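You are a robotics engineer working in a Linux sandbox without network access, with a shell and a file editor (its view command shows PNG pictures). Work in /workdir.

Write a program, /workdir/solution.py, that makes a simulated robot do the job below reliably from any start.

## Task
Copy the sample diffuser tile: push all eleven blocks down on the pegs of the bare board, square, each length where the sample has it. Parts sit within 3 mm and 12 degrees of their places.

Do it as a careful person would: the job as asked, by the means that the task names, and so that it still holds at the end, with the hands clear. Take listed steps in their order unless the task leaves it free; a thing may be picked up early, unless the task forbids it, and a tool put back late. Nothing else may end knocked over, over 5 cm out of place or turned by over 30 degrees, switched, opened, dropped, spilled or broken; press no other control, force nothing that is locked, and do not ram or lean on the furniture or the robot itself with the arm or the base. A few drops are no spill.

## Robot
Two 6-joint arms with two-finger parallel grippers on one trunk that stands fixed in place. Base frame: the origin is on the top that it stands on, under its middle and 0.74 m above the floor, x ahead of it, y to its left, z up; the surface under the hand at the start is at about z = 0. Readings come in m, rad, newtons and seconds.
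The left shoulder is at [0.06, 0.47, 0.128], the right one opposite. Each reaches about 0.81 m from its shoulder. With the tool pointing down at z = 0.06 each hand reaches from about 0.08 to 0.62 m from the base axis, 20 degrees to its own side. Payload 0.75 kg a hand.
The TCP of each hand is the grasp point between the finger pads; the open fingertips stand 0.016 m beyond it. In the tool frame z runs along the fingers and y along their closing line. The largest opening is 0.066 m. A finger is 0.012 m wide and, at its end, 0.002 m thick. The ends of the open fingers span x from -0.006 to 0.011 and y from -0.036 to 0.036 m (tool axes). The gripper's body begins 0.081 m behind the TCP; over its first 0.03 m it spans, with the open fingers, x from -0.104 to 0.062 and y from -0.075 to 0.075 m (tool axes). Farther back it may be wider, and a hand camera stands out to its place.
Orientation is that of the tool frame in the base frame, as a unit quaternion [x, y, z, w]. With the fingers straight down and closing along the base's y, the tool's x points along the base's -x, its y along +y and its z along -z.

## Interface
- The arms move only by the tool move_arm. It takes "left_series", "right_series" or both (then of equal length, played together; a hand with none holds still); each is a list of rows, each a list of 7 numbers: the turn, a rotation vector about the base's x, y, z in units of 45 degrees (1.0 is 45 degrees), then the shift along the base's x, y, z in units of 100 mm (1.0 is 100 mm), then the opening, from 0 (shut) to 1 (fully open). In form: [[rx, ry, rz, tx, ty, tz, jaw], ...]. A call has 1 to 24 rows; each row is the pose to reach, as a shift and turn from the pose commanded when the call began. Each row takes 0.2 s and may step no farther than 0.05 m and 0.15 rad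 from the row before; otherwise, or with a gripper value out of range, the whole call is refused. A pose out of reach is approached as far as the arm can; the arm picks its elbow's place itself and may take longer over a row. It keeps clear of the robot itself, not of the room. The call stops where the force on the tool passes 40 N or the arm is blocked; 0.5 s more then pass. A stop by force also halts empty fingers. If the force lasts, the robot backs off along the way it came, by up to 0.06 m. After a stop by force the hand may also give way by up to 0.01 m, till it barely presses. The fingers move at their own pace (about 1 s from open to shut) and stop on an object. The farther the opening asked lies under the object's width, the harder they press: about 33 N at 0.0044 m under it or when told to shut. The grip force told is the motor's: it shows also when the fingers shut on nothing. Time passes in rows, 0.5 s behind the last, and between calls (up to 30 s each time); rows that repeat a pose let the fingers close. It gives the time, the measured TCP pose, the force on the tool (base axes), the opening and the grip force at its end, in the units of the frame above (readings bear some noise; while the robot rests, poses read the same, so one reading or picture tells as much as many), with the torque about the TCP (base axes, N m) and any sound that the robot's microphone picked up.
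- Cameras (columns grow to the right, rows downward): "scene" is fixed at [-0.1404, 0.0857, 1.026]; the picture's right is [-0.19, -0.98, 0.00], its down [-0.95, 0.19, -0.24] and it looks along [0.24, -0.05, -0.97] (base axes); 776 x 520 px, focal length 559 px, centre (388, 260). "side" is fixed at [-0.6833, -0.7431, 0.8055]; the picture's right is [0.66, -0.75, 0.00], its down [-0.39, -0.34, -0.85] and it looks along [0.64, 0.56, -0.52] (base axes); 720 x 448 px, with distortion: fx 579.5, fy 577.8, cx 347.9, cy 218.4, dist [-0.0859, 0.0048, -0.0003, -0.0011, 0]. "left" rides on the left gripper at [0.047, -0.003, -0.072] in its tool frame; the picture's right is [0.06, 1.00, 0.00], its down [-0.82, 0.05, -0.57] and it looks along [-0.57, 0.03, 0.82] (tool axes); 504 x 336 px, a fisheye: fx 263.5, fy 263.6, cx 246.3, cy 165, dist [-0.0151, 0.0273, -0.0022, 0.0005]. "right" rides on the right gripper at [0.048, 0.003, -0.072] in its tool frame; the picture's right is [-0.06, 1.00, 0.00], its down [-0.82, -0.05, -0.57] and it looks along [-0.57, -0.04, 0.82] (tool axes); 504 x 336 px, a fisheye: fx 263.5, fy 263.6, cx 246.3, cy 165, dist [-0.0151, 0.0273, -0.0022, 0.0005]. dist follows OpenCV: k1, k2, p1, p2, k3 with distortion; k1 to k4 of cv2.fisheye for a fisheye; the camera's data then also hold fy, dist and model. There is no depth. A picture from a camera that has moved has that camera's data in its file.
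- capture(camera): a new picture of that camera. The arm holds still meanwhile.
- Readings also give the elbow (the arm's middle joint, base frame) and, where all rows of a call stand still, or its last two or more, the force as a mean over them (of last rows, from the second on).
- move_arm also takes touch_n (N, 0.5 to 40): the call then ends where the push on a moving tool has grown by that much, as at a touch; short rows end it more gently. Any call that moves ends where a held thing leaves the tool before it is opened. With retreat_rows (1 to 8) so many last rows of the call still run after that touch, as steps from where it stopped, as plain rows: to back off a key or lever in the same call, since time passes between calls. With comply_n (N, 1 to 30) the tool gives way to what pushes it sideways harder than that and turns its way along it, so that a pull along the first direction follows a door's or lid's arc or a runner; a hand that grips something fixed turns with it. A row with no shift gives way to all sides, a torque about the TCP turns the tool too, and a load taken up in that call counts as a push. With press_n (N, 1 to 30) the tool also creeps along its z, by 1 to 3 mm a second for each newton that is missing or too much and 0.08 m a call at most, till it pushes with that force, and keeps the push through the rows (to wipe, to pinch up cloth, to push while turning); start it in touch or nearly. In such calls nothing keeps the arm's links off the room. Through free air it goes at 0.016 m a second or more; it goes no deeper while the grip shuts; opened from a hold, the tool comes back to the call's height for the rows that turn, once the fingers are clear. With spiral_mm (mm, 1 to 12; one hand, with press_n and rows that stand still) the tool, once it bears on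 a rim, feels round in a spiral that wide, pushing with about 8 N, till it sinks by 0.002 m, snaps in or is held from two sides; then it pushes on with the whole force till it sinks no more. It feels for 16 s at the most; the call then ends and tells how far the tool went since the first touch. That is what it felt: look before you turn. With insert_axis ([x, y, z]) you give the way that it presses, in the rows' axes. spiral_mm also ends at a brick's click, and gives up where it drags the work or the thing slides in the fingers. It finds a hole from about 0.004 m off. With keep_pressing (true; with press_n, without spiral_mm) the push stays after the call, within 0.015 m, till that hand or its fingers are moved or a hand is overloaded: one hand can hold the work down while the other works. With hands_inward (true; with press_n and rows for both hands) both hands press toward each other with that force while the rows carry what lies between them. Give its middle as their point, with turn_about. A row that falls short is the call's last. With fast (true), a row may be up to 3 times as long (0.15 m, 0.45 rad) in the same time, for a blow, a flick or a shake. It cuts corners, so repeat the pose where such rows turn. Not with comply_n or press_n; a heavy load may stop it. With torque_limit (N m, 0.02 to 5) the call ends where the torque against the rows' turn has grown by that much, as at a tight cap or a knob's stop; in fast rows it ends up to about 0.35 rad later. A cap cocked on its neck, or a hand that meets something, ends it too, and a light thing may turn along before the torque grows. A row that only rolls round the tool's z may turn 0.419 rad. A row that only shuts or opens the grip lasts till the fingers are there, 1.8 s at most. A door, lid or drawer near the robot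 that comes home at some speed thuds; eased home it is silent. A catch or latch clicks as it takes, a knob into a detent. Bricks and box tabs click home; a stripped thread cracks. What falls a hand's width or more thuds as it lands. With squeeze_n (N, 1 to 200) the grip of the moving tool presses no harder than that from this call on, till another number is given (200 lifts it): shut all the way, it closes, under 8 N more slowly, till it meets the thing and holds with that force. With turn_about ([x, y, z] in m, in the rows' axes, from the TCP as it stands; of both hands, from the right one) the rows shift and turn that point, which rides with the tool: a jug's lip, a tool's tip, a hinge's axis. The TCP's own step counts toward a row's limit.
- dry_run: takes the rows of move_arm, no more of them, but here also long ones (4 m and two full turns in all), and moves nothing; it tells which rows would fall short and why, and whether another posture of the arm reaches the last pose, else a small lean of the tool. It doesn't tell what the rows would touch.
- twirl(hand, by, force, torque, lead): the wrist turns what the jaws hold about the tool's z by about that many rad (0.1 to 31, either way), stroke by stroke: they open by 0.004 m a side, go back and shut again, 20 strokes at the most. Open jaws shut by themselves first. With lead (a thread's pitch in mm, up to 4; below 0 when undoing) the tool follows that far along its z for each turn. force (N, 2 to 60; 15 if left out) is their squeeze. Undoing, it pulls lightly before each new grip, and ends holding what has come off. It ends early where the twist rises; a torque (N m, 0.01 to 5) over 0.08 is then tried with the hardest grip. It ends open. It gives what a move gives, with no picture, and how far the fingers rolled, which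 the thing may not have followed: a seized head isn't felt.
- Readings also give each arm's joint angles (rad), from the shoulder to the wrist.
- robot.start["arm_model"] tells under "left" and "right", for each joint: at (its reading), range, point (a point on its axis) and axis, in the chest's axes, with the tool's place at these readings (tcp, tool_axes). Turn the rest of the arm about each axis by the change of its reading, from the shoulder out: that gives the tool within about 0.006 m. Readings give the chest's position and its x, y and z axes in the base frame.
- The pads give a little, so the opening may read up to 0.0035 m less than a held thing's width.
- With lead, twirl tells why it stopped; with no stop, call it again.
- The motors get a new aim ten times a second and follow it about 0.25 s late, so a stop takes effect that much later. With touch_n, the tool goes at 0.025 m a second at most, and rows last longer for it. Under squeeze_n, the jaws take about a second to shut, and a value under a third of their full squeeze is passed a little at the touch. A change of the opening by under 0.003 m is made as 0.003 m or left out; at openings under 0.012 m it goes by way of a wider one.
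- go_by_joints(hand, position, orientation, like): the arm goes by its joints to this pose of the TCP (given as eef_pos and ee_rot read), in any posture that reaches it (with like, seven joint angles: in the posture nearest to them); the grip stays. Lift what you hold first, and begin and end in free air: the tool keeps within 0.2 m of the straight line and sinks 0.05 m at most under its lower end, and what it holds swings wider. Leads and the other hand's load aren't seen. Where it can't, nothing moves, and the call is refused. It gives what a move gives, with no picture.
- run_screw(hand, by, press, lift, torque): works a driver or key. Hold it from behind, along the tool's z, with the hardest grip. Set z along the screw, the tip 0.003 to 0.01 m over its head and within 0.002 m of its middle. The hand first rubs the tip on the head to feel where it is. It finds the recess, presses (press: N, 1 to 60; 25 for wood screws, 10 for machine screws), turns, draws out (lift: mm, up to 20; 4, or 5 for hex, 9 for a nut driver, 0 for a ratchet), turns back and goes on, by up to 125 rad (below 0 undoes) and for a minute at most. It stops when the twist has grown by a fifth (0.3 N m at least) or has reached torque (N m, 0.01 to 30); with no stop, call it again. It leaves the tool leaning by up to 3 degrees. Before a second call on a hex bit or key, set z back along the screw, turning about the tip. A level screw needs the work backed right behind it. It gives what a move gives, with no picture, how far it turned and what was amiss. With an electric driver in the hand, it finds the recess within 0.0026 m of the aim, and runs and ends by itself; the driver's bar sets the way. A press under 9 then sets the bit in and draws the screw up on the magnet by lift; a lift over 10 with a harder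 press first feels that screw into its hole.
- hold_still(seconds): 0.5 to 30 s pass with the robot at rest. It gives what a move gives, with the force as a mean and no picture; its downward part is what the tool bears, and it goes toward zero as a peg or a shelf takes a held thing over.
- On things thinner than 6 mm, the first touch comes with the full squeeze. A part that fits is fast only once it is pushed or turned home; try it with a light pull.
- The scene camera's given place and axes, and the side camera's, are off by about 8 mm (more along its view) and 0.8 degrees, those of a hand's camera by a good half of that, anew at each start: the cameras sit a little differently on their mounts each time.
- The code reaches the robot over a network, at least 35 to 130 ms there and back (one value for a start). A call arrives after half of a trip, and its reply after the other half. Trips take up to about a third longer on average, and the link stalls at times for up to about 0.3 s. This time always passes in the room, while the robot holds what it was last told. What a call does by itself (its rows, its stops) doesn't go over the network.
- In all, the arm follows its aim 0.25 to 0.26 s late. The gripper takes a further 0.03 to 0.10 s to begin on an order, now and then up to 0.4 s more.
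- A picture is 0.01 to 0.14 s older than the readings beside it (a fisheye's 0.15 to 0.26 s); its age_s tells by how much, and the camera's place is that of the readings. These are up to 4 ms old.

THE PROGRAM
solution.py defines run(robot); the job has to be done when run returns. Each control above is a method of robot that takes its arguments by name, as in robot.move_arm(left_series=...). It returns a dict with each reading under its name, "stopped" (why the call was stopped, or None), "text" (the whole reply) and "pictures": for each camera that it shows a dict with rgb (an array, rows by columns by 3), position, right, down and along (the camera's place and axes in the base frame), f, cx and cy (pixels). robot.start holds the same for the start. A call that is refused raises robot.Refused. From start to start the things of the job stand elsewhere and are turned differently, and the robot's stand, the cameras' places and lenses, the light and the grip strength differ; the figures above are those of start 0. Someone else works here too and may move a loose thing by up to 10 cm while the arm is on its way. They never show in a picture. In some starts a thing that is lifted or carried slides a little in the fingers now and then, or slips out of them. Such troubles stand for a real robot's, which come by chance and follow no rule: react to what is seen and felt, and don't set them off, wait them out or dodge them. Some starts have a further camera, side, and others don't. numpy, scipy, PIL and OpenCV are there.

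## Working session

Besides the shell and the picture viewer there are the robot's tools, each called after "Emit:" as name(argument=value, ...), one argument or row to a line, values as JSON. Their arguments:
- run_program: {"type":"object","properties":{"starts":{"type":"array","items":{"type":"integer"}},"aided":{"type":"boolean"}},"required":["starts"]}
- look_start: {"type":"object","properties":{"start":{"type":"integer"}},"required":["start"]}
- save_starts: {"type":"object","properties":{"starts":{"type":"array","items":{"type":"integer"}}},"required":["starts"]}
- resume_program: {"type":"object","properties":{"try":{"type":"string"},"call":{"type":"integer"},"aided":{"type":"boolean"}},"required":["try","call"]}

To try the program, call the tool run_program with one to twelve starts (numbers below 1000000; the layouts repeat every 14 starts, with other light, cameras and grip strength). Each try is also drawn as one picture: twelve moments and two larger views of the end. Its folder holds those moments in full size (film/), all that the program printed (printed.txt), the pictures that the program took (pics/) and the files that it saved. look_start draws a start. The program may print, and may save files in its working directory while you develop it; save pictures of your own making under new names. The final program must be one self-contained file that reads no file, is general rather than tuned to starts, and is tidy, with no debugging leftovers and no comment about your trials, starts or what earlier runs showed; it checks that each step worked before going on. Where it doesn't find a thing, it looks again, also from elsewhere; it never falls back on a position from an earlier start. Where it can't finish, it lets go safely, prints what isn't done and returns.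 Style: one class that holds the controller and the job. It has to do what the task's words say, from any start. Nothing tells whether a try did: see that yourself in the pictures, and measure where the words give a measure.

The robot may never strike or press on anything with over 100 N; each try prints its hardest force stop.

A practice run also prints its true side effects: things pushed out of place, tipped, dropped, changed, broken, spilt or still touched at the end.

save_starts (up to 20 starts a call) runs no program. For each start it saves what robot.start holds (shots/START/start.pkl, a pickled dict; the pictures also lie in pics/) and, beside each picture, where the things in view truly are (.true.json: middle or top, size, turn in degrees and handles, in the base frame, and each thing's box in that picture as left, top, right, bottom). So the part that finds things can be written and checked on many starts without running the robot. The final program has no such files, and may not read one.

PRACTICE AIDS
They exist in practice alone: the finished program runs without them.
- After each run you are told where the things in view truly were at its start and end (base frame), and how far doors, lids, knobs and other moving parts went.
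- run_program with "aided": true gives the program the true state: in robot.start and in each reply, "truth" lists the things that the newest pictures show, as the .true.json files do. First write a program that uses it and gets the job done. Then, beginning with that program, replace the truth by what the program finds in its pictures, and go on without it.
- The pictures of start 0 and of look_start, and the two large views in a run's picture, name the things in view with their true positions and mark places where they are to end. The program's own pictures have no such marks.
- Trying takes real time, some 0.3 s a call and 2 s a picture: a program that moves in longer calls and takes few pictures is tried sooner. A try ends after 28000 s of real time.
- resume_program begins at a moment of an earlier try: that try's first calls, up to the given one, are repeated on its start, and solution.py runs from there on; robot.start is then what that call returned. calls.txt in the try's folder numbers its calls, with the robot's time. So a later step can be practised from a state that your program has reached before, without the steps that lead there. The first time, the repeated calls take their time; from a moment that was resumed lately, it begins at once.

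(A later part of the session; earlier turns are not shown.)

Emit:
run_program(
  starts=[39,20,22,24,26,27,28,29,30,31,33,35],
  aided=true,
)

```text
start 39: the program ran to its end; ended at 614 s after 479 calls; force stops 0; side effects: none; picture: runs/025_start39/film.png
truly, at the start (base frame, m): pegged diffuser board middle [0.178, -0.035, 0.015], turned -63.0 degrees; medium diffuser block middle [0.124, 0.212, 0.028], turned -89.0 degrees; short diffuser block middle [0.116, -0.296, 0.015], turned -65.0 degrees; long diffuser block middle [0.026, -0.096, 0.04], turned -73.0 degrees; short diffuser block middle [0.067, 0.245, 0.015], turned -117.0 degrees; short diffuser block middle [0.196, -0.317, 0.015], turned -74.0 degrees; extra long diffuser block middle [0.101, 0.156, 0.053], turned -76.0 degrees; long diffuser block middle [0.272, 0.144, 0.04], turned -76.0 degrees; long diffuser block middle [0.013, -0.24, 0.04], turned -109.0 degrees; short diffuser block middle [0.286, 0.223, 0.015], turned -98.0 degrees; extra long diffuser block middle [0.186, -0.188, 0.053], turned -105.0 degrees; medium diffuser block middle [0.112, -0.23, 0.028], turned -70.0 degrees; sample diffuser tile middle [0.422, 0.076, 0.062], turned -69.0 degrees; offcuts carton middle [0.5, 0.408, 0.06], turned -86.0 degrees; sample sign middle [0.393, -0.313, 0.107], turned -128.0 degrees
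truly, at the end (base frame, m): pegged diffuser board middle [0.187, -0.029, 0.015], turned -63.0 degrees; medium diffuser block middle [0.082, 0.114, 0.028], turned 0.0 degrees; short diffuser block middle [0.144, -0.029, 0.033], turned -153.0 degrees; long diffuser block middle [0.026, -0.096, 0.04], turned -73.0 degrees; short diffuser block middle [0.212, 0.005, 0.033], turned -153.0 degrees; short diffuser block middle [0.178, -0.098, 0.033], turned -153.0 degrees; extra long diffuser block middle [0.231, 0.242, 0.053], turned -45.0 degrees; long diffuser block middle [0.272, 0.144, 0.04], turned -76.0 degrees; long diffuser block middle [0.013, -0.24, 0.04], turned -109.0 degrees; short diffuser block middle [0.161, 0.022, 0.033], turned -103.0 degrees; extra long diffuser block middle [0.186, -0.188, 0.053], turned -105.0 degrees; medium diffuser block middle [0.247, -0.062, 0.046], turned -63.0 degrees; sample sign middle [0.393, -0.313, 0.107], turned -128.0 degrees; offcuts carton middle [0.5, 0.408, 0.06], turned -86.0 degrees
Trouble: the block slipped out of the hand
Trouble: the beige block is not as it was
Trouble: the beige block is not as it was
Trouble: the hand does not get round the beige block
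Trouble: the beige block is not as it was
Trouble: the orange block is the wrong way round
Trouble: the block has shifted in the fingers
Trouble: the block slipped out of the hand
Trouble: the orange block is the wrong way round
Not done: 1 orange still to be seated.
Not done: 3 teal still to be seated.
Not done: 2 brown still to be seated.

start 20: the program ran to its end; ended at 357 s after 328 calls; force stops 0; side effects: none; picture: runs/025_start20/film.png
truly, at the start (base frame, m): pegged diffuser board middle [0.156, -0.073, 0.015], turned -75.0 degrees; medium diffuser block middle [0.004, 0.15, 0.028], turned -88.0 degrees; short diffuser block middle [0.047, -0.264, 0.015], turned -69.0 degrees; long diffuser block middle [0.137, -0.25, 0.04], turned -99.0 degrees; short diffuser block middle [0.095, 0.308, 0.015], turned -84.0 degrees; short diffuser block middle [0.187, -0.325, 0.015], turned -125.0 degrees; extra long diffuser block middle [0.032, 0.095, 0.053], turned -82.0 degrees; long diffuser block middle [0.123, 0.204, 0.04], turned -48.0 degrees; long diffuser block middle [-0.019, -0.224, 0.04], turned -72.0 degrees; short diffuser block middle [0.183, 0.273, 0.015], turned -46.0 degrees; extra long diffuser block middle [0.312, -0.171, 0.053], turned -92.0 degrees; medium diffuser block middle [0.222, -0.239, 0.028], turned -65.0 degrees; sample sign middle [0.402, -0.324, 0.107], turned -88.0 degrees; sample diffuser tile middle [0.407, 0.076, 0.062], turned -54.0 degrees; offcuts carton middle [0.5, 0.408, 0.06], turned -86.0 degrees
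truly, at the end (base frame, m): pegged diffuser board middle [0.157, -0.069, 0.015], turned -75.0 degrees; medium diffuser block middle [0.208, -0.114, 0.046], turned -75.0 degrees; short diffuser block middle [0.135, -0.133, 0.033], turned -74.0 degrees; long diffuser block middle [0.172, -0.124, 0.058], turned -165.0 degrees; short diffuser block middle [0.116, -0.06, 0.033], turned -75.0 degrees; short diffuser block middle [0.143, -0.014, 0.033], turned -165.0 degrees; extra long diffuser block middle [0.152, -0.051, 0.071], turned -75.0 degrees; long diffuser block middle [0.179, -0.003, 0.058], turned -75.0 degrees; long diffuser block middle [0.125, -0.097, 0.058], turned -75.0 degrees; short diffuser block middle [0.189, -0.041, 0.033], turned -76.0 degrees; extra long diffuser block middle [0.198, -0.078, 0.071], turned -165.0 degrees; medium diffuser block middle [0.106, -0.024, 0.046], turned -75.0 degrees; sample sign middle [0.402, -0.324, 0.107], turned -88.0 degrees; offcuts carton middle [0.5, 0.408, 0.06], turned -86.0 degrees
Trouble: the beige block is not as it was

start 22: the program ran to its end; ended at 355 s after 352 calls; force stops 0; side effects: none; picture: runs/025_start22/film.png
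truly, at the start (base frame, m): pegged diffuser board middle [0.151, -0.057, 0.015], turned -81.0 degrees; medium diffuser block middle [0.014, 0.109, 0.028], turned -65.0 degrees; short diffuser block middle [0.007, -0.322, 0.015], turned -73.0 degrees; long diffuser block middle [0.029, -0.127, 0.04], turned -66.0 degrees; short diffuser block middle [0.134, 0.224, 0.015], turned -93.0 degrees; short diffuser block middle [0.185, -0.329, 0.015], turned -90.0 degrees; extra long diffuser block middle [0.117, 0.091, 0.053], turned -121.0 degrees; long diffuser block middle [0.272, 0.059, 0.04], turned -79.0 degrees; long diffuser block middle [0.095, -0.232, 0.04], turned -57.0 degrees; short diffuser block middle [0.197, 0.258, 0.015], turned -86.0 degrees; extra long diffuser block middle [0.189, -0.262, 0.053], turned -116.0 degrees; medium diffuser block middle [0.192, -0.197, 0.028], turned -83.0 degrees; sample diffuser tile middle [0.425, 0.0, 0.062], turned -68.0 degrees; sample sign middle [0.346, -0.262, 0.107], turned -92.0 degrees; offcuts carton middle [0.5, 0.408, 0.06], turned -86.0 degrees
truly, at the end (base frame, m): pegged diffuser board middle [0.152, -0.056, 0.015], turned -81.0 degrees; medium diffuser block middle [0.106, -0.005, 0.046], turned 9.0 degrees; short diffuser block middle [0.112, -0.043, 0.033], turned -170.0 degrees; long diffuser block middle [0.161, -0.112, 0.058], turned 9.0 degrees; short diffuser block middle [0.143, 0.001, 0.033], turned -81.0 degrees; short diffuser block middle [0.124, -0.118, 0.033], turned -81.0 degrees; extra long diffuser block middle [0.149, -0.037, 0.071], turned -81.0 degrees; long diffuser block middle [0.18, 0.007, 0.058], turned -81.0 degrees; long diffuser block middle [0.118, -0.08, 0.058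], turned -81.0 degrees; short diffuser block middle [0.186, -0.031, 0.033], turned -171.0 degrees; extra long diffuser block middle [0.192, -0.068, 0.071], turned -81.0 degrees; medium diffuser block middle [0.199, -0.106, 0.046], turned -80.0 degrees; sample sign middle [0.346, -0.262, 0.107], turned -92.0 degrees; offcuts carton middle [0.524, 0.424, 0.06], turned -79.0 degrees
Trouble: the beige block is not as it was

start 24: the program ran to its end; ended at 391 s after 341 calls; force stops 0; side effects: none; picture: runs/025_start24/film.png
truly, at the start (base frame, m): pegged diffuser board middle [0.167, -0.049, 0.015], turned -93.0 degrees; medium diffuser block middle [0.013, 0.132, 0.028], turned -123.0 degrees; short diffuser block middle [0.067, -0.303, 0.015], turned -124.0 degrees; long diffuser block middle [0.159, -0.243, 0.04], turned -60.0 degrees; short diffuser block middle [0.035, 0.235, 0.015], turned -135.0 degrees; short diffuser block middle [0.253, -0.322, 0.015], turned -97.0 degrees; extra long diffuser block middle [0.198, 0.098, 0.053], turned -117.0 degrees; long diffuser block middle [0.14, 0.16, 0.04], turned -108.0 degrees; long diffuser block middle [0.02, -0.232, 0.04], turned -45.0 degrees; short diffuser block middle [0.179, 0.227, 0.015], turned -104.0 degrees; extra long diffuser block middle [0.258, -0.21, 0.053], turned -129.0 degrees; medium diffuser block middle [0.133, -0.307, 0.028], turned -103.0 degrees; sample diffuser tile middle [0.342, -0.032, 0.062], turned -88.0 degrees; sample sign middle [0.4, -0.275, 0.107], turned -103.0 degrees; offcuts carton middle [0.5, 0.408, 0.06], turned -86.0 degrees
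truly, at the end (base frame, m): pegged diffuser board middle [0.169, -0.049, 0.015], turned -93.0 degrees; medium diffuser block middle [0.134, 0.01, 0.046], turned 177.0 degrees; short diffuser block middle [0.132, -0.028, 0.033], turned 87.0 degrees; long diffuser block middle [0.129, -0.067, 0.058], turned -4.0 degrees; short diffuser block middle [0.208, -0.033, 0.033], turned -94.0 degrees; short diffuser block middle [0.128, -0.104, 0.033], turned 177.0 degrees; extra long diffuser block middle [0.169, -0.03, 0.071], turned 177.0 degrees; long diffuser block middle [0.21, 0.006, 0.058], turned 177.0 degrees; long diffuser block middle [0.165, -0.106, 0.058], turned 177.0 degrees; short diffuser block middle [0.172, 0.007, 0.033], turned 87.0 degrees; extra long diffuser block middle [0.205, -0.071, 0.071], turned -93.0 degrees; medium diffuser block middle [0.203, -0.109, 0.046], turned 87.0 degrees; sample sign middle [0.4, -0.275, 0.107], turned -103.0 degrees; offcuts carton middle [0.5, 0.408, 0.06], turned -86.0 degrees

start 26: the program ran to its end; ended at 463 s after 400 calls; force stops 0; side effects: none; picture: runs/025_start26/film.png
truly, at the start (base frame, m): pegged diffuser board middle [0.149, -0.01, 0.015], turned -103.0 degrees; medium diffuser block middle [0.049, 0.17, 0.028], turned -104.0 degrees; short diffuser block middle [-0.01, -0.325, 0.015], turned -109.0 degrees; long diffuser block middle [0.021, -0.123, 0.04], turned -86.0 degrees; short diffuser block middle [0.123, 0.308, 0.015], turned -69.0 degrees; short diffuser block middle [0.202, -0.301, 0.015], turned -139.0 degrees; extra long diffuser block middle [0.113, 0.162, 0.053], turned -90.0 degrees; long diffuser block middle [0.149, 0.232, 0.04], turned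 -93.0 degrees; long diffuser block middle [0.126, -0.246, 0.04], turned -103.0 degrees; short diffuser block middle [0.173, 0.166, 0.015], turned -48.0 degrees; extra long diffuser block middle [0.29, -0.247, 0.053], turned -99.0 degrees; medium diffuser block middle [0.059, -0.235, 0.028], turned -114.0 degrees; sample diffuser tile middle [0.446, 0.011, 0.062], turned -60.0 degrees; sample sign middle [0.41, -0.275, 0.107], turned -92.0 degrees; offcuts carton middle [0.5, 0.408, 0.06], turned -86.0 degrees
truly, at the end (base frame, m): pegged diffuser board middle [0.149, -0.004, 0.015], turned -103.0 degrees; medium diffuser block middle [0.173, -0.068, 0.046], turned 167.0 degrees; short diffuser block middle [0.19, 0.006, 0.033], turned 77.0 degrees; long diffuser block middle [0.108, -0.015, 0.058], turned 167.0 degrees; short diffuser block middle [0.115, 0.023, 0.033], turned 168.0 degrees; short diffuser block middle [0.161, 0.051, 0.033], turned -102.0 degrees; extra long diffuser block middle [0.153, 0.014, 0.071], turned -103.0 degrees; long diffuser block middle [0.198, 0.043, 0.058], turned -103.0 degrees; long diffuser block middle [0.136, -0.06, 0.058], turned -13.0 degrees; short diffuser block middle [0.099, -0.051, 0.033], turned -13.0 degrees; extra long diffuser block middle [0.181, -0.031, 0.071], turned 167.0 degrees; medium diffuser block middle [0.124, 0.059, 0.046], turned 168.0 degrees; sample sign middle [0.41, -0.275, 0.107], turned -92.0 degrees; offcuts carton middle [0.5, 0.408, 0.06], turned -86.0 degrees
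Trouble: the block slipped out of the hand

start 27: the program ran to its end; ended at 364 s after 343 calls; force stops 0; side effects: none; picture: runs/025_start27/film.png
truly, at the start (base frame, m): pegged diffuser board middle [0.169, 0.008, 0.015], turned -107.0 degrees; medium diffuser block middle [0.132, 0.199, 0.028], turned -84.0 degrees; short diffuser block middle [-0.011, -0.265, 0.015], turned -134.0 degrees; long diffuser block middle [0.129, -0.161, 0.04], turned -68.0 degrees; short diffuser block middle [0.067, 0.291, 0.015], turned -97.0 degrees; short diffuser block middle [0.253, -0.279, 0.015], turned -64.0 degrees; extra long diffuser block middle [0.007, 0.082, 0.053], turned -67.0 degrees; long diffuser block middle [0.28, 0.24, 0.04], turned -115.0 degrees; long diffuser block middle [0.047, -0.179, 0.04], turned -67.0 degrees; short diffuser block middle [0.355, 0.274, 0.015], turned -55.0 degrees; extra long diffuser block middle [0.224, -0.148, 0.053], turned -86.0 degrees; medium diffuser block middle [0.122, -0.27, 0.028], turned -78.0 degrees; sample diffuser tile middle [0.368, 0.039, 0.062], turned -107.0 degrees; offcuts carton middle [0.5, 0.458, 0.06], turned -86.0 degrees; sample sign middle [0.411, -0.281, 0.107], turned -65.0 degrees
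truly, at the end (base frame, m): pegged diffuser board middle [0.169, 0.003, 0.015], turned -106.0 degrees; medium diffuser block middle [0.148, 0.068, 0.046], turned -106.0 degrees; short diffuser block middle [0.185, 0.058, 0.033], turned 164.0 degrees; long diffuser block middle [0.153, -0.052, 0.058], turned -16.0 degrees; short diffuser block middle [0.138, 0.032, 0.033], turned -16.0 degrees; short diffuser block middle [0.21, 0.011, 0.033], turned 74.0 degrees; extra long diffuser block middle [0.174, 0.022, 0.071], turned 74.0 degrees; long diffuser block middle [0.221, 0.048, 0.058], turned 163.0 degrees; long diffuser block middle [0.127, -0.005, 0.058], turned -106.0 degrees; short diffuser block middle [0.117, -0.042, 0.033], turned 74.0 degrees; extra long diffuser block middle [0.2, -0.026, 0.071], turned -105.0 degrees; medium diffuser block middle [0.189, -0.063, 0.046], turned -106.0 degrees; sample sign middle [0.411, -0.281, 0.107], turned -65.0 degrees; offcuts carton middle [0.5, 0.458, 0.06], turned -86.0 degrees

start 28: the program ran to its end; ended at 432 s after 392 calls; force stops 0; side effects: none; picture: runs/025_start28/film.png
truly, at the start (base frame, m): pegged diffuser board middle [0.162, -0.006, 0.015], turned -65.0 degrees; medium diffuser block middle [0.02, 0.186, 0.028], turned -102.0 degrees; short diffuser block middle [0.089, -0.236, 0.015], turned -75.0 degrees; long diffuser block middle [0.25, -0.155, 0.04], turned -76.0 degrees; short diffuser block middle [0.128, 0.216, 0.015], turned -99.0 degrees; short diffuser block middle [0.175, -0.326, 0.015], turned -75.0 degrees; extra long diffuser block middle [0.026, 0.094, 0.053], turned -103.0 degrees; long diffuser block middle [0.211, 0.199, 0.04], turned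 -89.0 degrees; long diffuser block middle [0.003, -0.237, 0.04], turned -72.0 degrees; short diffuser block middle [0.238, 0.269, 0.015], turned -118.0 degrees; extra long diffuser block middle [0.111, -0.159, 0.053], turned -73.0 degrees; medium diffuser block middle [0.206, -0.226, 0.028], turned -109.0 degrees; sample diffuser tile middle [0.391, -0.04, 0.062], turned -83.0 degrees; sample sign middle [0.441, -0.312, 0.107], turned -100.0 degrees; offcuts carton middle [0.5, 0.408, 0.06], turned -86.0 degrees
truly, at the end (base frame, m): pegged diffuser board middle [0.162, -0.008, 0.015], turned -66.0 degrees; medium diffuser block middle [0.22, -0.044, 0.046], turned -65.0 degrees; short diffuser block middle [0.119, -0.007, 0.033], turned 115.0 degrees; long diffuser block middle [0.185, -0.06, 0.058], turned -65.0 degrees; short diffuser block middle [0.151, -0.076, 0.033], turned -66.0 degrees; short diffuser block middle [0.138, 0.043, 0.033], turned -65.0 degrees; extra long diffuser block middle [0.204, -0.01, 0.071], turned -155.0 degrees; long diffuser block middle [0.173, 0.059, 0.058], turned -65.0 degrees; long diffuser block middle [0.135, -0.041, 0.058], turned -65.0 degrees; short diffuser block middle [0.188, 0.025, 0.033], turned -66.0 degrees; extra long diffuser block middle [0.154, 0.01, 0.071], turned -65.0 degrees; medium diffuser block middle [0.104, 0.028, 0.046], turned 115.0 degrees; sample sign middle [0.441, -0.312, 0.107], turned -100.0 degrees; offcuts carton middle [0.5, 0.408, 0.06], turned -86.0 degrees
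Trouble: the block slipped out of the hand

start 29: the program ran to its end; ended at 382 s after 345 calls; force stops 0; side effects: none; picture: runs/025_start29/film.png
truly, at the start (base frame, m): pegged diffuser board middle [0.159, -0.03, 0.015], turned -79.0 degrees; medium diffuser block middle [-0.033, 0.087, 0.028], turned -63.0 degrees; short diffuser block middle [0.164, -0.324, 0.015], turned -87.0 degrees; long diffuser block middle [0.177, -0.219, 0.04], turned -110.0 degrees; short diffuser block middle [0.044, 0.186, 0.015], turned -78.0 degrees; short diffuser block middle [0.235, -0.308, 0.015], turned -94.0 degrees; extra long diffuser block middle [0.143, 0.123, 0.053], turned -77.0 degrees; long diffuser block middle [0.163, 0.215, 0.04], turned -113.0 degrees; long diffuser block middle [0.025, -0.155, 0.04], turned -63.0 degrees; short diffuser block middle [0.295, 0.224, 0.015], turned -78.0 degrees; extra long diffuser block middle [0.337, -0.122, 0.053], turned -61.0 degrees; medium diffuser block middle [0.085, -0.231, 0.028], turned -122.0 degrees; sample diffuser tile middle [0.402, 0.076, 0.062], turned -82.0 degrees; sample sign middle [0.395, -0.314, 0.107], turned -57.0 degrees; offcuts carton middle [0.5, 0.408, 0.06], turned -86.0 degrees
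truly, at the end (base frame, m): pegged diffuser board middle [0.158, -0.03, 0.015], turned -78.0 degrees; medium diffuser block middle [0.109, 0.018, 0.046], turned -168.0 degrees; short diffuser block middle [0.117, -0.019, 0.033], turned -168.0 degrees; long diffuser block middle [0.124, -0.056, 0.058], turned -78.0 degrees; short diffuser block middle [0.146, 0.026, 0.033], turned -79.0 degrees; short diffuser block middle [0.132, -0.094, 0.033], turned -169.0 degrees; extra long diffuser block middle [0.154, -0.011, 0.071], turned -78.0 degrees; long diffuser block middle [0.184, 0.033, 0.058], turned -168.0 degrees; long diffuser block middle [0.17, -0.085, 0.058], turned -78.0 degrees; short diffuser block middle [0.191, -0.004, 0.033], turned -79.0 degrees; extra long diffuser block middle [0.199, -0.041, 0.071], turned 102.0 degrees; medium diffuser block middle [0.206, -0.078, 0.046], turned -169.0 degrees; sample sign middle [0.395, -0.314, 0.107], turned -57.0 degrees; offcuts carton middle [0.5, 0.408, 0.06], turned -86.0 degrees

start 30: the program ran to its end; ended at 401 s after 356 calls; force stops 0; side effects: none; picture: runs/025_start30/film.png
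truly, at the start (base frame, m): pegged diffuser board middle [0.158, 0.051, 0.015], turned -74.0 degrees; medium diffuser block middle [0.027, 0.12, 0.028], turned -117.0 degrees; short diffuser block middle [0.078, -0.257, 0.015], turned -95.0 degrees; long diffuser block middle [0.123, -0.137, 0.04], turned -109.0 degrees; short diffuser block middle [0.113, 0.312, 0.015], turned -129.0 degrees; short diffuser block middle [0.145, -0.23, 0.015], turned -96.0 degrees; extra long diffuser block middle [0.127, 0.243, 0.053], turned -65.0 degrees; long diffuser block middle [0.24, 0.234, 0.04], turned -72.0 degrees; long diffuser block middle [-0.021, -0.17, 0.04], turned -73.0 degrees; short diffuser block middle [0.313, 0.28, 0.015], turned -72.0 degrees; extra long diffuser block middle [0.191, -0.133, 0.053], turned -81.0 degrees; medium diffuser block middle [0.163, -0.301, 0.028], turned -83.0 degrees; sample diffuser tile middle [0.377, 0.121, 0.062], turned -101.0 degrees; sample sign middle [0.49, -0.141, 0.107], turned -103.0 degrees; offcuts carton middle [0.5, 0.458, 0.06], turned -86.0 degrees
truly, at the end (base frame, m): pegged diffuser board middle [0.16, 0.057, 0.015], turned -74.0 degrees; medium diffuser block middle [0.108, 0.101, 0.046], turned 106.0 degrees; short diffuser block middle [0.119, 0.065, 0.033], turned -74.0 degrees; long diffuser block middle [0.129, 0.028, 0.058], turned -164.0 degrees; short diffuser block middle [0.191, 0.086, 0.033], turned 16.0 degrees; short diffuser block middle [0.14, -0.008, 0.033], turned 16.0 degrees; extra long diffuser block middle [0.155, 0.075, 0.071], turned -74.0 degrees; long diffuser block middle [0.181, 0.123, 0.058], turned -74.0 degrees; long diffuser block middle [0.176, 0.002, 0.058], turned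 -74.0 degrees; short diffuser block middle [0.144, 0.112, 0.033], turned -164.0 degrees; extra long diffuser block middle [0.202, 0.05, 0.071], turned -74.0 degrees; medium diffuser block middle [0.213, 0.013, 0.046], turned -74.0 degrees; offcuts carton middle [0.5, 0.458, 0.06], turned -86.0 degrees; sample diffuser tile middle [0.377, 0.121, 0.062], turned -101.0 degrees
Trouble: the left arm was stopped on its way

start 31: the program ran to its end; ended at 405 s after 351 calls; force stops 0; side effects: none; picture: runs/025_start31/film.png
truly, at the start (base frame, m): pegged diffuser board middle [0.159, -0.048, 0.015], turned -114.0 degrees; medium diffuser block middle [0.002, 0.092, 0.028], turned -124.0 degrees; short diffuser block middle [0.137, -0.329, 0.015], turned -110.0 degrees; long diffuser block middle [0.002, -0.117, 0.04], turned -64.0 degrees; short diffuser block middle [0.098, 0.246, 0.015], turned -96.0 degrees; short diffuser block middle [0.204, -0.375, 0.015], turned -86.0 degrees; extra long diffuser block middle [0.095, 0.154, 0.053], turned -97.0 degrees; long diffuser block middle [0.174, 0.111, 0.04], turned -97.0 degrees; long diffuser block middle [0.031, -0.213, 0.04], turned -83.0 degrees; short diffuser block middle [0.219, 0.215, 0.015], turned -95.0 degrees; extra long diffuser block middle [0.233, -0.266, 0.053], turned -91.0 degrees; medium diffuser block middle [0.2, -0.209, 0.028], turned -76.0 degrees; sample diffuser tile middle [0.4, 0.008, 0.062], turned -126.0 degrees; sample sign middle [0.393, -0.321, 0.107], turned -108.0 degrees; offcuts carton middle [0.5, 0.408, 0.06], turned -86.0 degrees
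truly, at the end (base frame, m): pegged diffuser board middle [0.165, -0.056, 0.015], turned -118.0 degrees; medium diffuser block middle [0.159, 0.012, 0.046], turned 65.0 degrees; short diffuser block middle [0.192, -0.006, 0.033], turned -116.0 degrees; long diffuser block middle [0.122, -0.055, 0.058], turned 61.0 degrees; short diffuser block middle [0.207, -0.057, 0.033], turned -119.0 degrees; short diffuser block middle [0.104, -0.088, 0.033], turned -118.0 degrees; extra long diffuser block middle [0.174, -0.04, 0.071], turned -119.0 degrees; long diffuser block middle [0.225, -0.025, 0.058], turned -119.0 degrees; long diffuser block middle [0.137, -0.106, 0.058], turned -29.0 degrees; short diffuser block middle [0.14, -0.022, 0.033], turned -118.0 degrees; extra long diffuser block middle [0.189, -0.091, 0.071], turned -119.0 degrees; medium diffuser block middle [0.171, -0.125, 0.046], turned -119.0 degrees; sample sign middle [0.393, -0.321, 0.107], turned -108.0 degrees; offcuts carton middle [0.5, 0.408, 0.06], turned -86.0 degrees
Trouble: the beige block is not as it was
Trouble: the block slipped out of the hand

start 33: the program ran to its end; ended at 413 s after 360 calls; force stops 1, the hardest at 40 N; side effects: none; picture: runs/025_start33/film.png
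truly, at the start (base frame, m): pegged diffuser board middle [0.153, -0.06, 0.015], turned -97.0 degrees; medium diffuser block middle [-0.034, 0.119, 0.028], turned -67.0 degrees; short diffuser block middle [0.127, -0.304, 0.015], turned -67.0 degrees; long diffuser block middle [0.117, -0.229, 0.04], turned -103.0 degrees; short diffuser block middle [0.162, 0.234, 0.015], turned -83.0 degrees; short diffuser block middle [0.227, -0.275, 0.015], turned -109.0 degrees; extra long diffuser block middle [0.141, 0.131, 0.053], turned -100.0 degrees; long diffuser block middle [0.252, 0.178, 0.04], turned -43.0 degrees; long diffuser block middle [0.0, -0.146, 0.04], turned -118.0 degrees; short diffuser block middle [0.114, 0.317, 0.015], turned -120.0 degrees; extra long diffuser block middle [0.273, -0.193, 0.053], turned -127.0 degrees; medium diffuser block middle [0.187, -0.214, 0.028], turned -100.0 degrees; sample sign middle [0.456, -0.253, 0.107], turned -79.0 degrees; sample diffuser tile middle [0.428, 0.094, 0.062], turned -56.0 degrees; offcuts carton middle [0.5, 0.408, 0.06], turned -86.0 degrees
truly, at the end (base frame, m): pegged diffuser board middle [0.155, -0.057, 0.015], turned -98.0 degrees; medium diffuser block middle [0.125, 0.004, 0.046], turned 172.0 degrees; short diffuser block middle [0.163, -0.001, 0.033], turned -98.0 degrees; long diffuser block middle [0.115, -0.07, 0.058], turned 172.0 degrees; short diffuser block middle [0.196, -0.044, 0.033], turned 82.0 degrees; short diffuser block middle [0.109, -0.108, 0.033], turned -97.0 degrees; extra long diffuser block middle [0.158, -0.039, 0.071], turned -98.0 degrees; long diffuser block middle [0.201, -0.006, 0.058], turned -98.0 degrees; long diffuser block middle [0.147, -0.114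, 0.058], turned -98.0 degrees; short diffuser block middle [0.12, -0.033, 0.033], turned -98.0 degrees; extra long diffuser block middle [0.19, -0.082, 0.071], turned -98.0 degrees; medium diffuser block middle [0.185, -0.119, 0.046], turned -8.0 degrees; offcuts carton middle [0.529, 0.445, 0.06], turned -85.0 degrees; sample sign middle [0.456, -0.253, 0.107], turned -79.0 degrees
Trouble: the left arm was stopped on its way
Trouble: the beige block is not as it was

start 35: the program ran to its end; ended at 389 s after 336 calls; force stops 0; side effects: none; picture: runs/025_start35/film.png
truly, at the start (base frame, m): pegged diffuser board middle [0.175, -0.04, 0.015], turned -102.0 degrees; medium diffuser block middle [0.009, 0.102, 0.028], turned -98.0 degrees; short diffuser block middle [-0.026, -0.327, 0.015], turned -134.0 degrees; long diffuser block middle [0.172, -0.209, 0.04], turned -89.0 degrees; short diffuser block middle [0.124, 0.311, 0.015], turned -70.0 degrees; short diffuser block middle [0.31, -0.287, 0.015], turned -74.0 degrees; extra long diffuser block middle [0.15, 0.118, 0.053], turned -127.0 degrees; long diffuser block middle [0.108, 0.188, 0.04], turned -107.0 degrees; long diffuser block middle [0.034, -0.196, 0.04], turned -93.0 degrees; short diffuser block middle [0.305, 0.222, 0.015], turned -74.0 degrees; extra long diffuser block middle [0.241, -0.26, 0.053], turned -59.0 degrees; medium diffuser block middle [0.12, -0.266, 0.028], turned -83.0 degrees; sample diffuser tile middle [0.417, 0.072, 0.062], turned -58.0 degrees; sample sign middle [0.453, -0.326, 0.107], turned -99.0 degrees; offcuts carton middle [0.5, 0.408, 0.06], turned -86.0 degrees
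truly, at the end (base frame, m): pegged diffuser board middle [0.175, -0.044, 0.015], turned -101.0 degrees; medium diffuser block middle [0.149, 0.019, 0.046], turned 169.0 degrees; short diffuser block middle [0.186, 0.012, 0.033], turned -101.0 degrees; long diffuser block middle [0.165, -0.099, 0.058], turned -10.0 degrees; short diffuser block middle [0.141, -0.017, 0.033], turned -11.0 degrees; short diffuser block middle [0.128, -0.093, 0.033], turned 169.0 degrees; extra long diffuser block middle [0.179, -0.025, 0.071], turned 169.0 degrees; long diffuser block middle [0.223, 0.006, 0.058], turned 169.0 degrees; long diffuser block middle [0.135, -0.056, 0.058], turned -101.0 degrees; short diffuser block middle [0.216, -0.032, 0.033], turned -101.0 degrees; extra long diffuser block middle [0.209, -0.069, 0.071], turned -11.0 degrees; medium diffuser block middle [0.202, -0.107, 0.046], turned 79.0 degrees; sample sign middle [0.453, -0.326, 0.107], turned -99.0 degrees; offcuts carton middle [0.5, 0.408, 0.06], turned -86.0 degrees
```

```bash
cd /workdir; python3 dev/check.py '025*'; for r in 22 33; do echo "--- $r"; head -12 runs/025_start$r/trace.txt | cut -c1-200; done
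```

```text
025_start20 11/11 worst [1.1 0.5 1. ] calls 329 maxF 21 | ['beige block is not as it was'] 
025_start22 11/11 worst [1.  0.5 1. ] calls 353 maxF 24 | ['beige block is not as it was'] 
025_start24 11/11 worst [1.5 0.5 1. ] calls 342 maxF 21 | [] 
025_start26 11/11 worst [1.3 0.5 1. ] calls 401 maxF 20 | ['block slipped out of the hand'] 
025_start27 11/11 worst [1.1 0.5 1. ] calls 344 maxF 21 | [] 
025_start28 11/11 worst [1.3 0.5 1. ] calls 393 maxF 26 | ['block slipped out of the hand'] 
025_start29 11/11 worst [1.  0.5 1. ] calls 346 maxF 21 | [] 
025_start30 11/11 worst [0.9 0.5 0. ] calls 357 maxF 26 | ['left arm was stopped on its way'] 
025_start31 11/11 worst [1.5 0.5 3. ] calls 352 maxF 15 | ['beige block is not as it was', 'block slipped out of the hand'] 
025_start33 11/11 worst [0.9 0.5 1. ] calls 361 maxF 23 | ['left arm was stopped on its way', 'beige block is not as it was'] 
025_start35 11/11 worst [1.3 0.5 1. ] calls 337 maxF 20 | [] 
025_start39 5/11 worst [ 1.4  0.5 40. ] calls 480 maxF 28 | ['block slipped out of the hand', 'beige block is not as it was', 'beige block is not as it was', 'hand does not get round the beig', 'beige block is not as it was', 'orange block is the wrong way ro'] 
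--- 22
5 stock [('br', 117, 92, 52), ('te', 270, 61, 40), ('be', 9, -318, 15), ('be', 197, 258, 15), ('te', 96, -228, 40), ('te', 30, -125, 40), ('be', 133, 223, 15), ('or', 15, 110, 27), ('or', 192, -193, 2
7 l m 0.96/761 b0.96 E [-2.1  6.5  6.5  0.9  1.8  2. ]  F [ 0.  5. -2.] 0.2s
10 r m 0.95/608 b0.96 E [-3.4  1.1  3.5 -0.8  0.3 -3.4]  F [-0. -4. -1.] 0.2s
pattern te be br or be br - te or be te be scenery 16 mounts [array([-1.23, -2.23, -2.11]), array([-7.22,  4.29,  6.6 ])]
== move left beige [202.54 259.14] cell 1 cost 2.2 pitch 0 2.1s
14 l m 0.84/211 b0.00 E [-0.6  2.1  2.8  0.1  1.6  2.9] pick err [-0.41  5.5  60.61  0.92  0.31 -3.22] seen 0.99 hole -0.00 F [ 1. -0.  1.] 0.2s
16 l m 0.91/193 b0.00 E [-0.7  0.6  2.5  0.1  2.   2.7] pick err [ 1.81 -1.57 30.02  0.12  0.28 -0.28] seen 0.99 hole -0.01 F [ 0. -0.  1.] 0.1s
18 l m 0.88/239 b0.00 E [-0.7  0.9  2.1  0.3  2.   2.6] pick err [-0.82 -1.63  0.89  0.15  0.37  0.01] seen 1.00 hole 0.00 F [ 1. -0.  1.] 0.1s
19 gripped 0.0352 32.5
21 l m 0.97/358 b0.97 E [5.7 6.2 3.4 0.1 1.4 3.2] off [5.13 6.41] z 33.8 tilt 1.0 yaw 0.0 | held 0.95 foot [-1.54  0.09 25.51] F [-1.  4. -0.] 0.2s
    steer -0.0 -0.0 z 15.0
23 l m 0.96/344 b0.95 E [5.9 6.5 3.1 0.6 1.3 3. ] off [-1.41 -0.36] z 16.0 tilt 1.2 yaw -0.4 | held 0.93 foot [-1.56  0.1  25.56] F [-1.  4.  0.] 0.1s
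--- 33
5 stock [('br', 256, -185, 53), ('br', 119, 141, 53), ('be', 209, -268, 15), ('or', 169, -207, 28), ('be', 109, -298, 15), ('be', 138, 246, 15), ('te', -21, -141, 40), ('or', -59, 128, 28), ('te', 98,
7 l m 0.96/513 b0.97 E [-26.3   4.6   0.1  -0.8   0.2  -1.5]  F [-1.  6. -1.] 0.5s
10 r m 0.96/489 b0.97 E [-16.4  -0.5   3.2  -3.1  -0.6   2.2]  F [-1. -2. -1.] 0.2s
pattern te be br or be br - te or be te be scenery 16 mounts [array([-0.1 , -5.91, -1.04]), array([-1.45,  0.41, -1.98])]
== move left beige [441.68 314.19] cell 1 cost 2.2 pitch 0 2.2s
13 STOPPED stopped in row 12 (left hand): the force on the tool passed its limit at 40 N (the readings are from after the stop); the commanded pose is now the measured one
Trouble: the left arm was stopped on its way
17 stock [('br', 274, -186, 52), ('br', 137, 138, 53), ('be', 228, -269, 15), ('or', 188, -209, 27), ('be', 129, -299, 15), ('be', 156, 242, 15), ('te', -2, -143, 40), ('or', -40, 124, 27), ('te', 117
== move left beige [156.04 242.08] cell 1 cost 2.6 pitch 0 1.9s
20 l m 0.99/274 b0.00 E [-5.6  1.9  0.5 -1.3 -0.7 -1.7] pick err [-3.22  0.72 69.7  -0.15 -0.87 -0.94] seen 1.00 hole -0.00 F [ 1. -1.  2.] 0.1s
22 l m 0.99/300 b0.00 E [-5.3  2.3  0.4 -1.7 -0.7 -1.7] pick err [ 0.9   0.42 28.87 -0.46 -0.16 -0.01] seen 1.00 hole -0.01 F [ 0. -0.  1.] 0.1s
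24 l m 0.98/343 b0.00 E [-5.9  2.8  0.1 -1.7 -0.6 -1.6] pick err [ 0.56  0.43 -1.12 -0.34  0.03  0.06] seen 0.99 hole -0.01 F [ 0. -0.  1.] 0.1s
```

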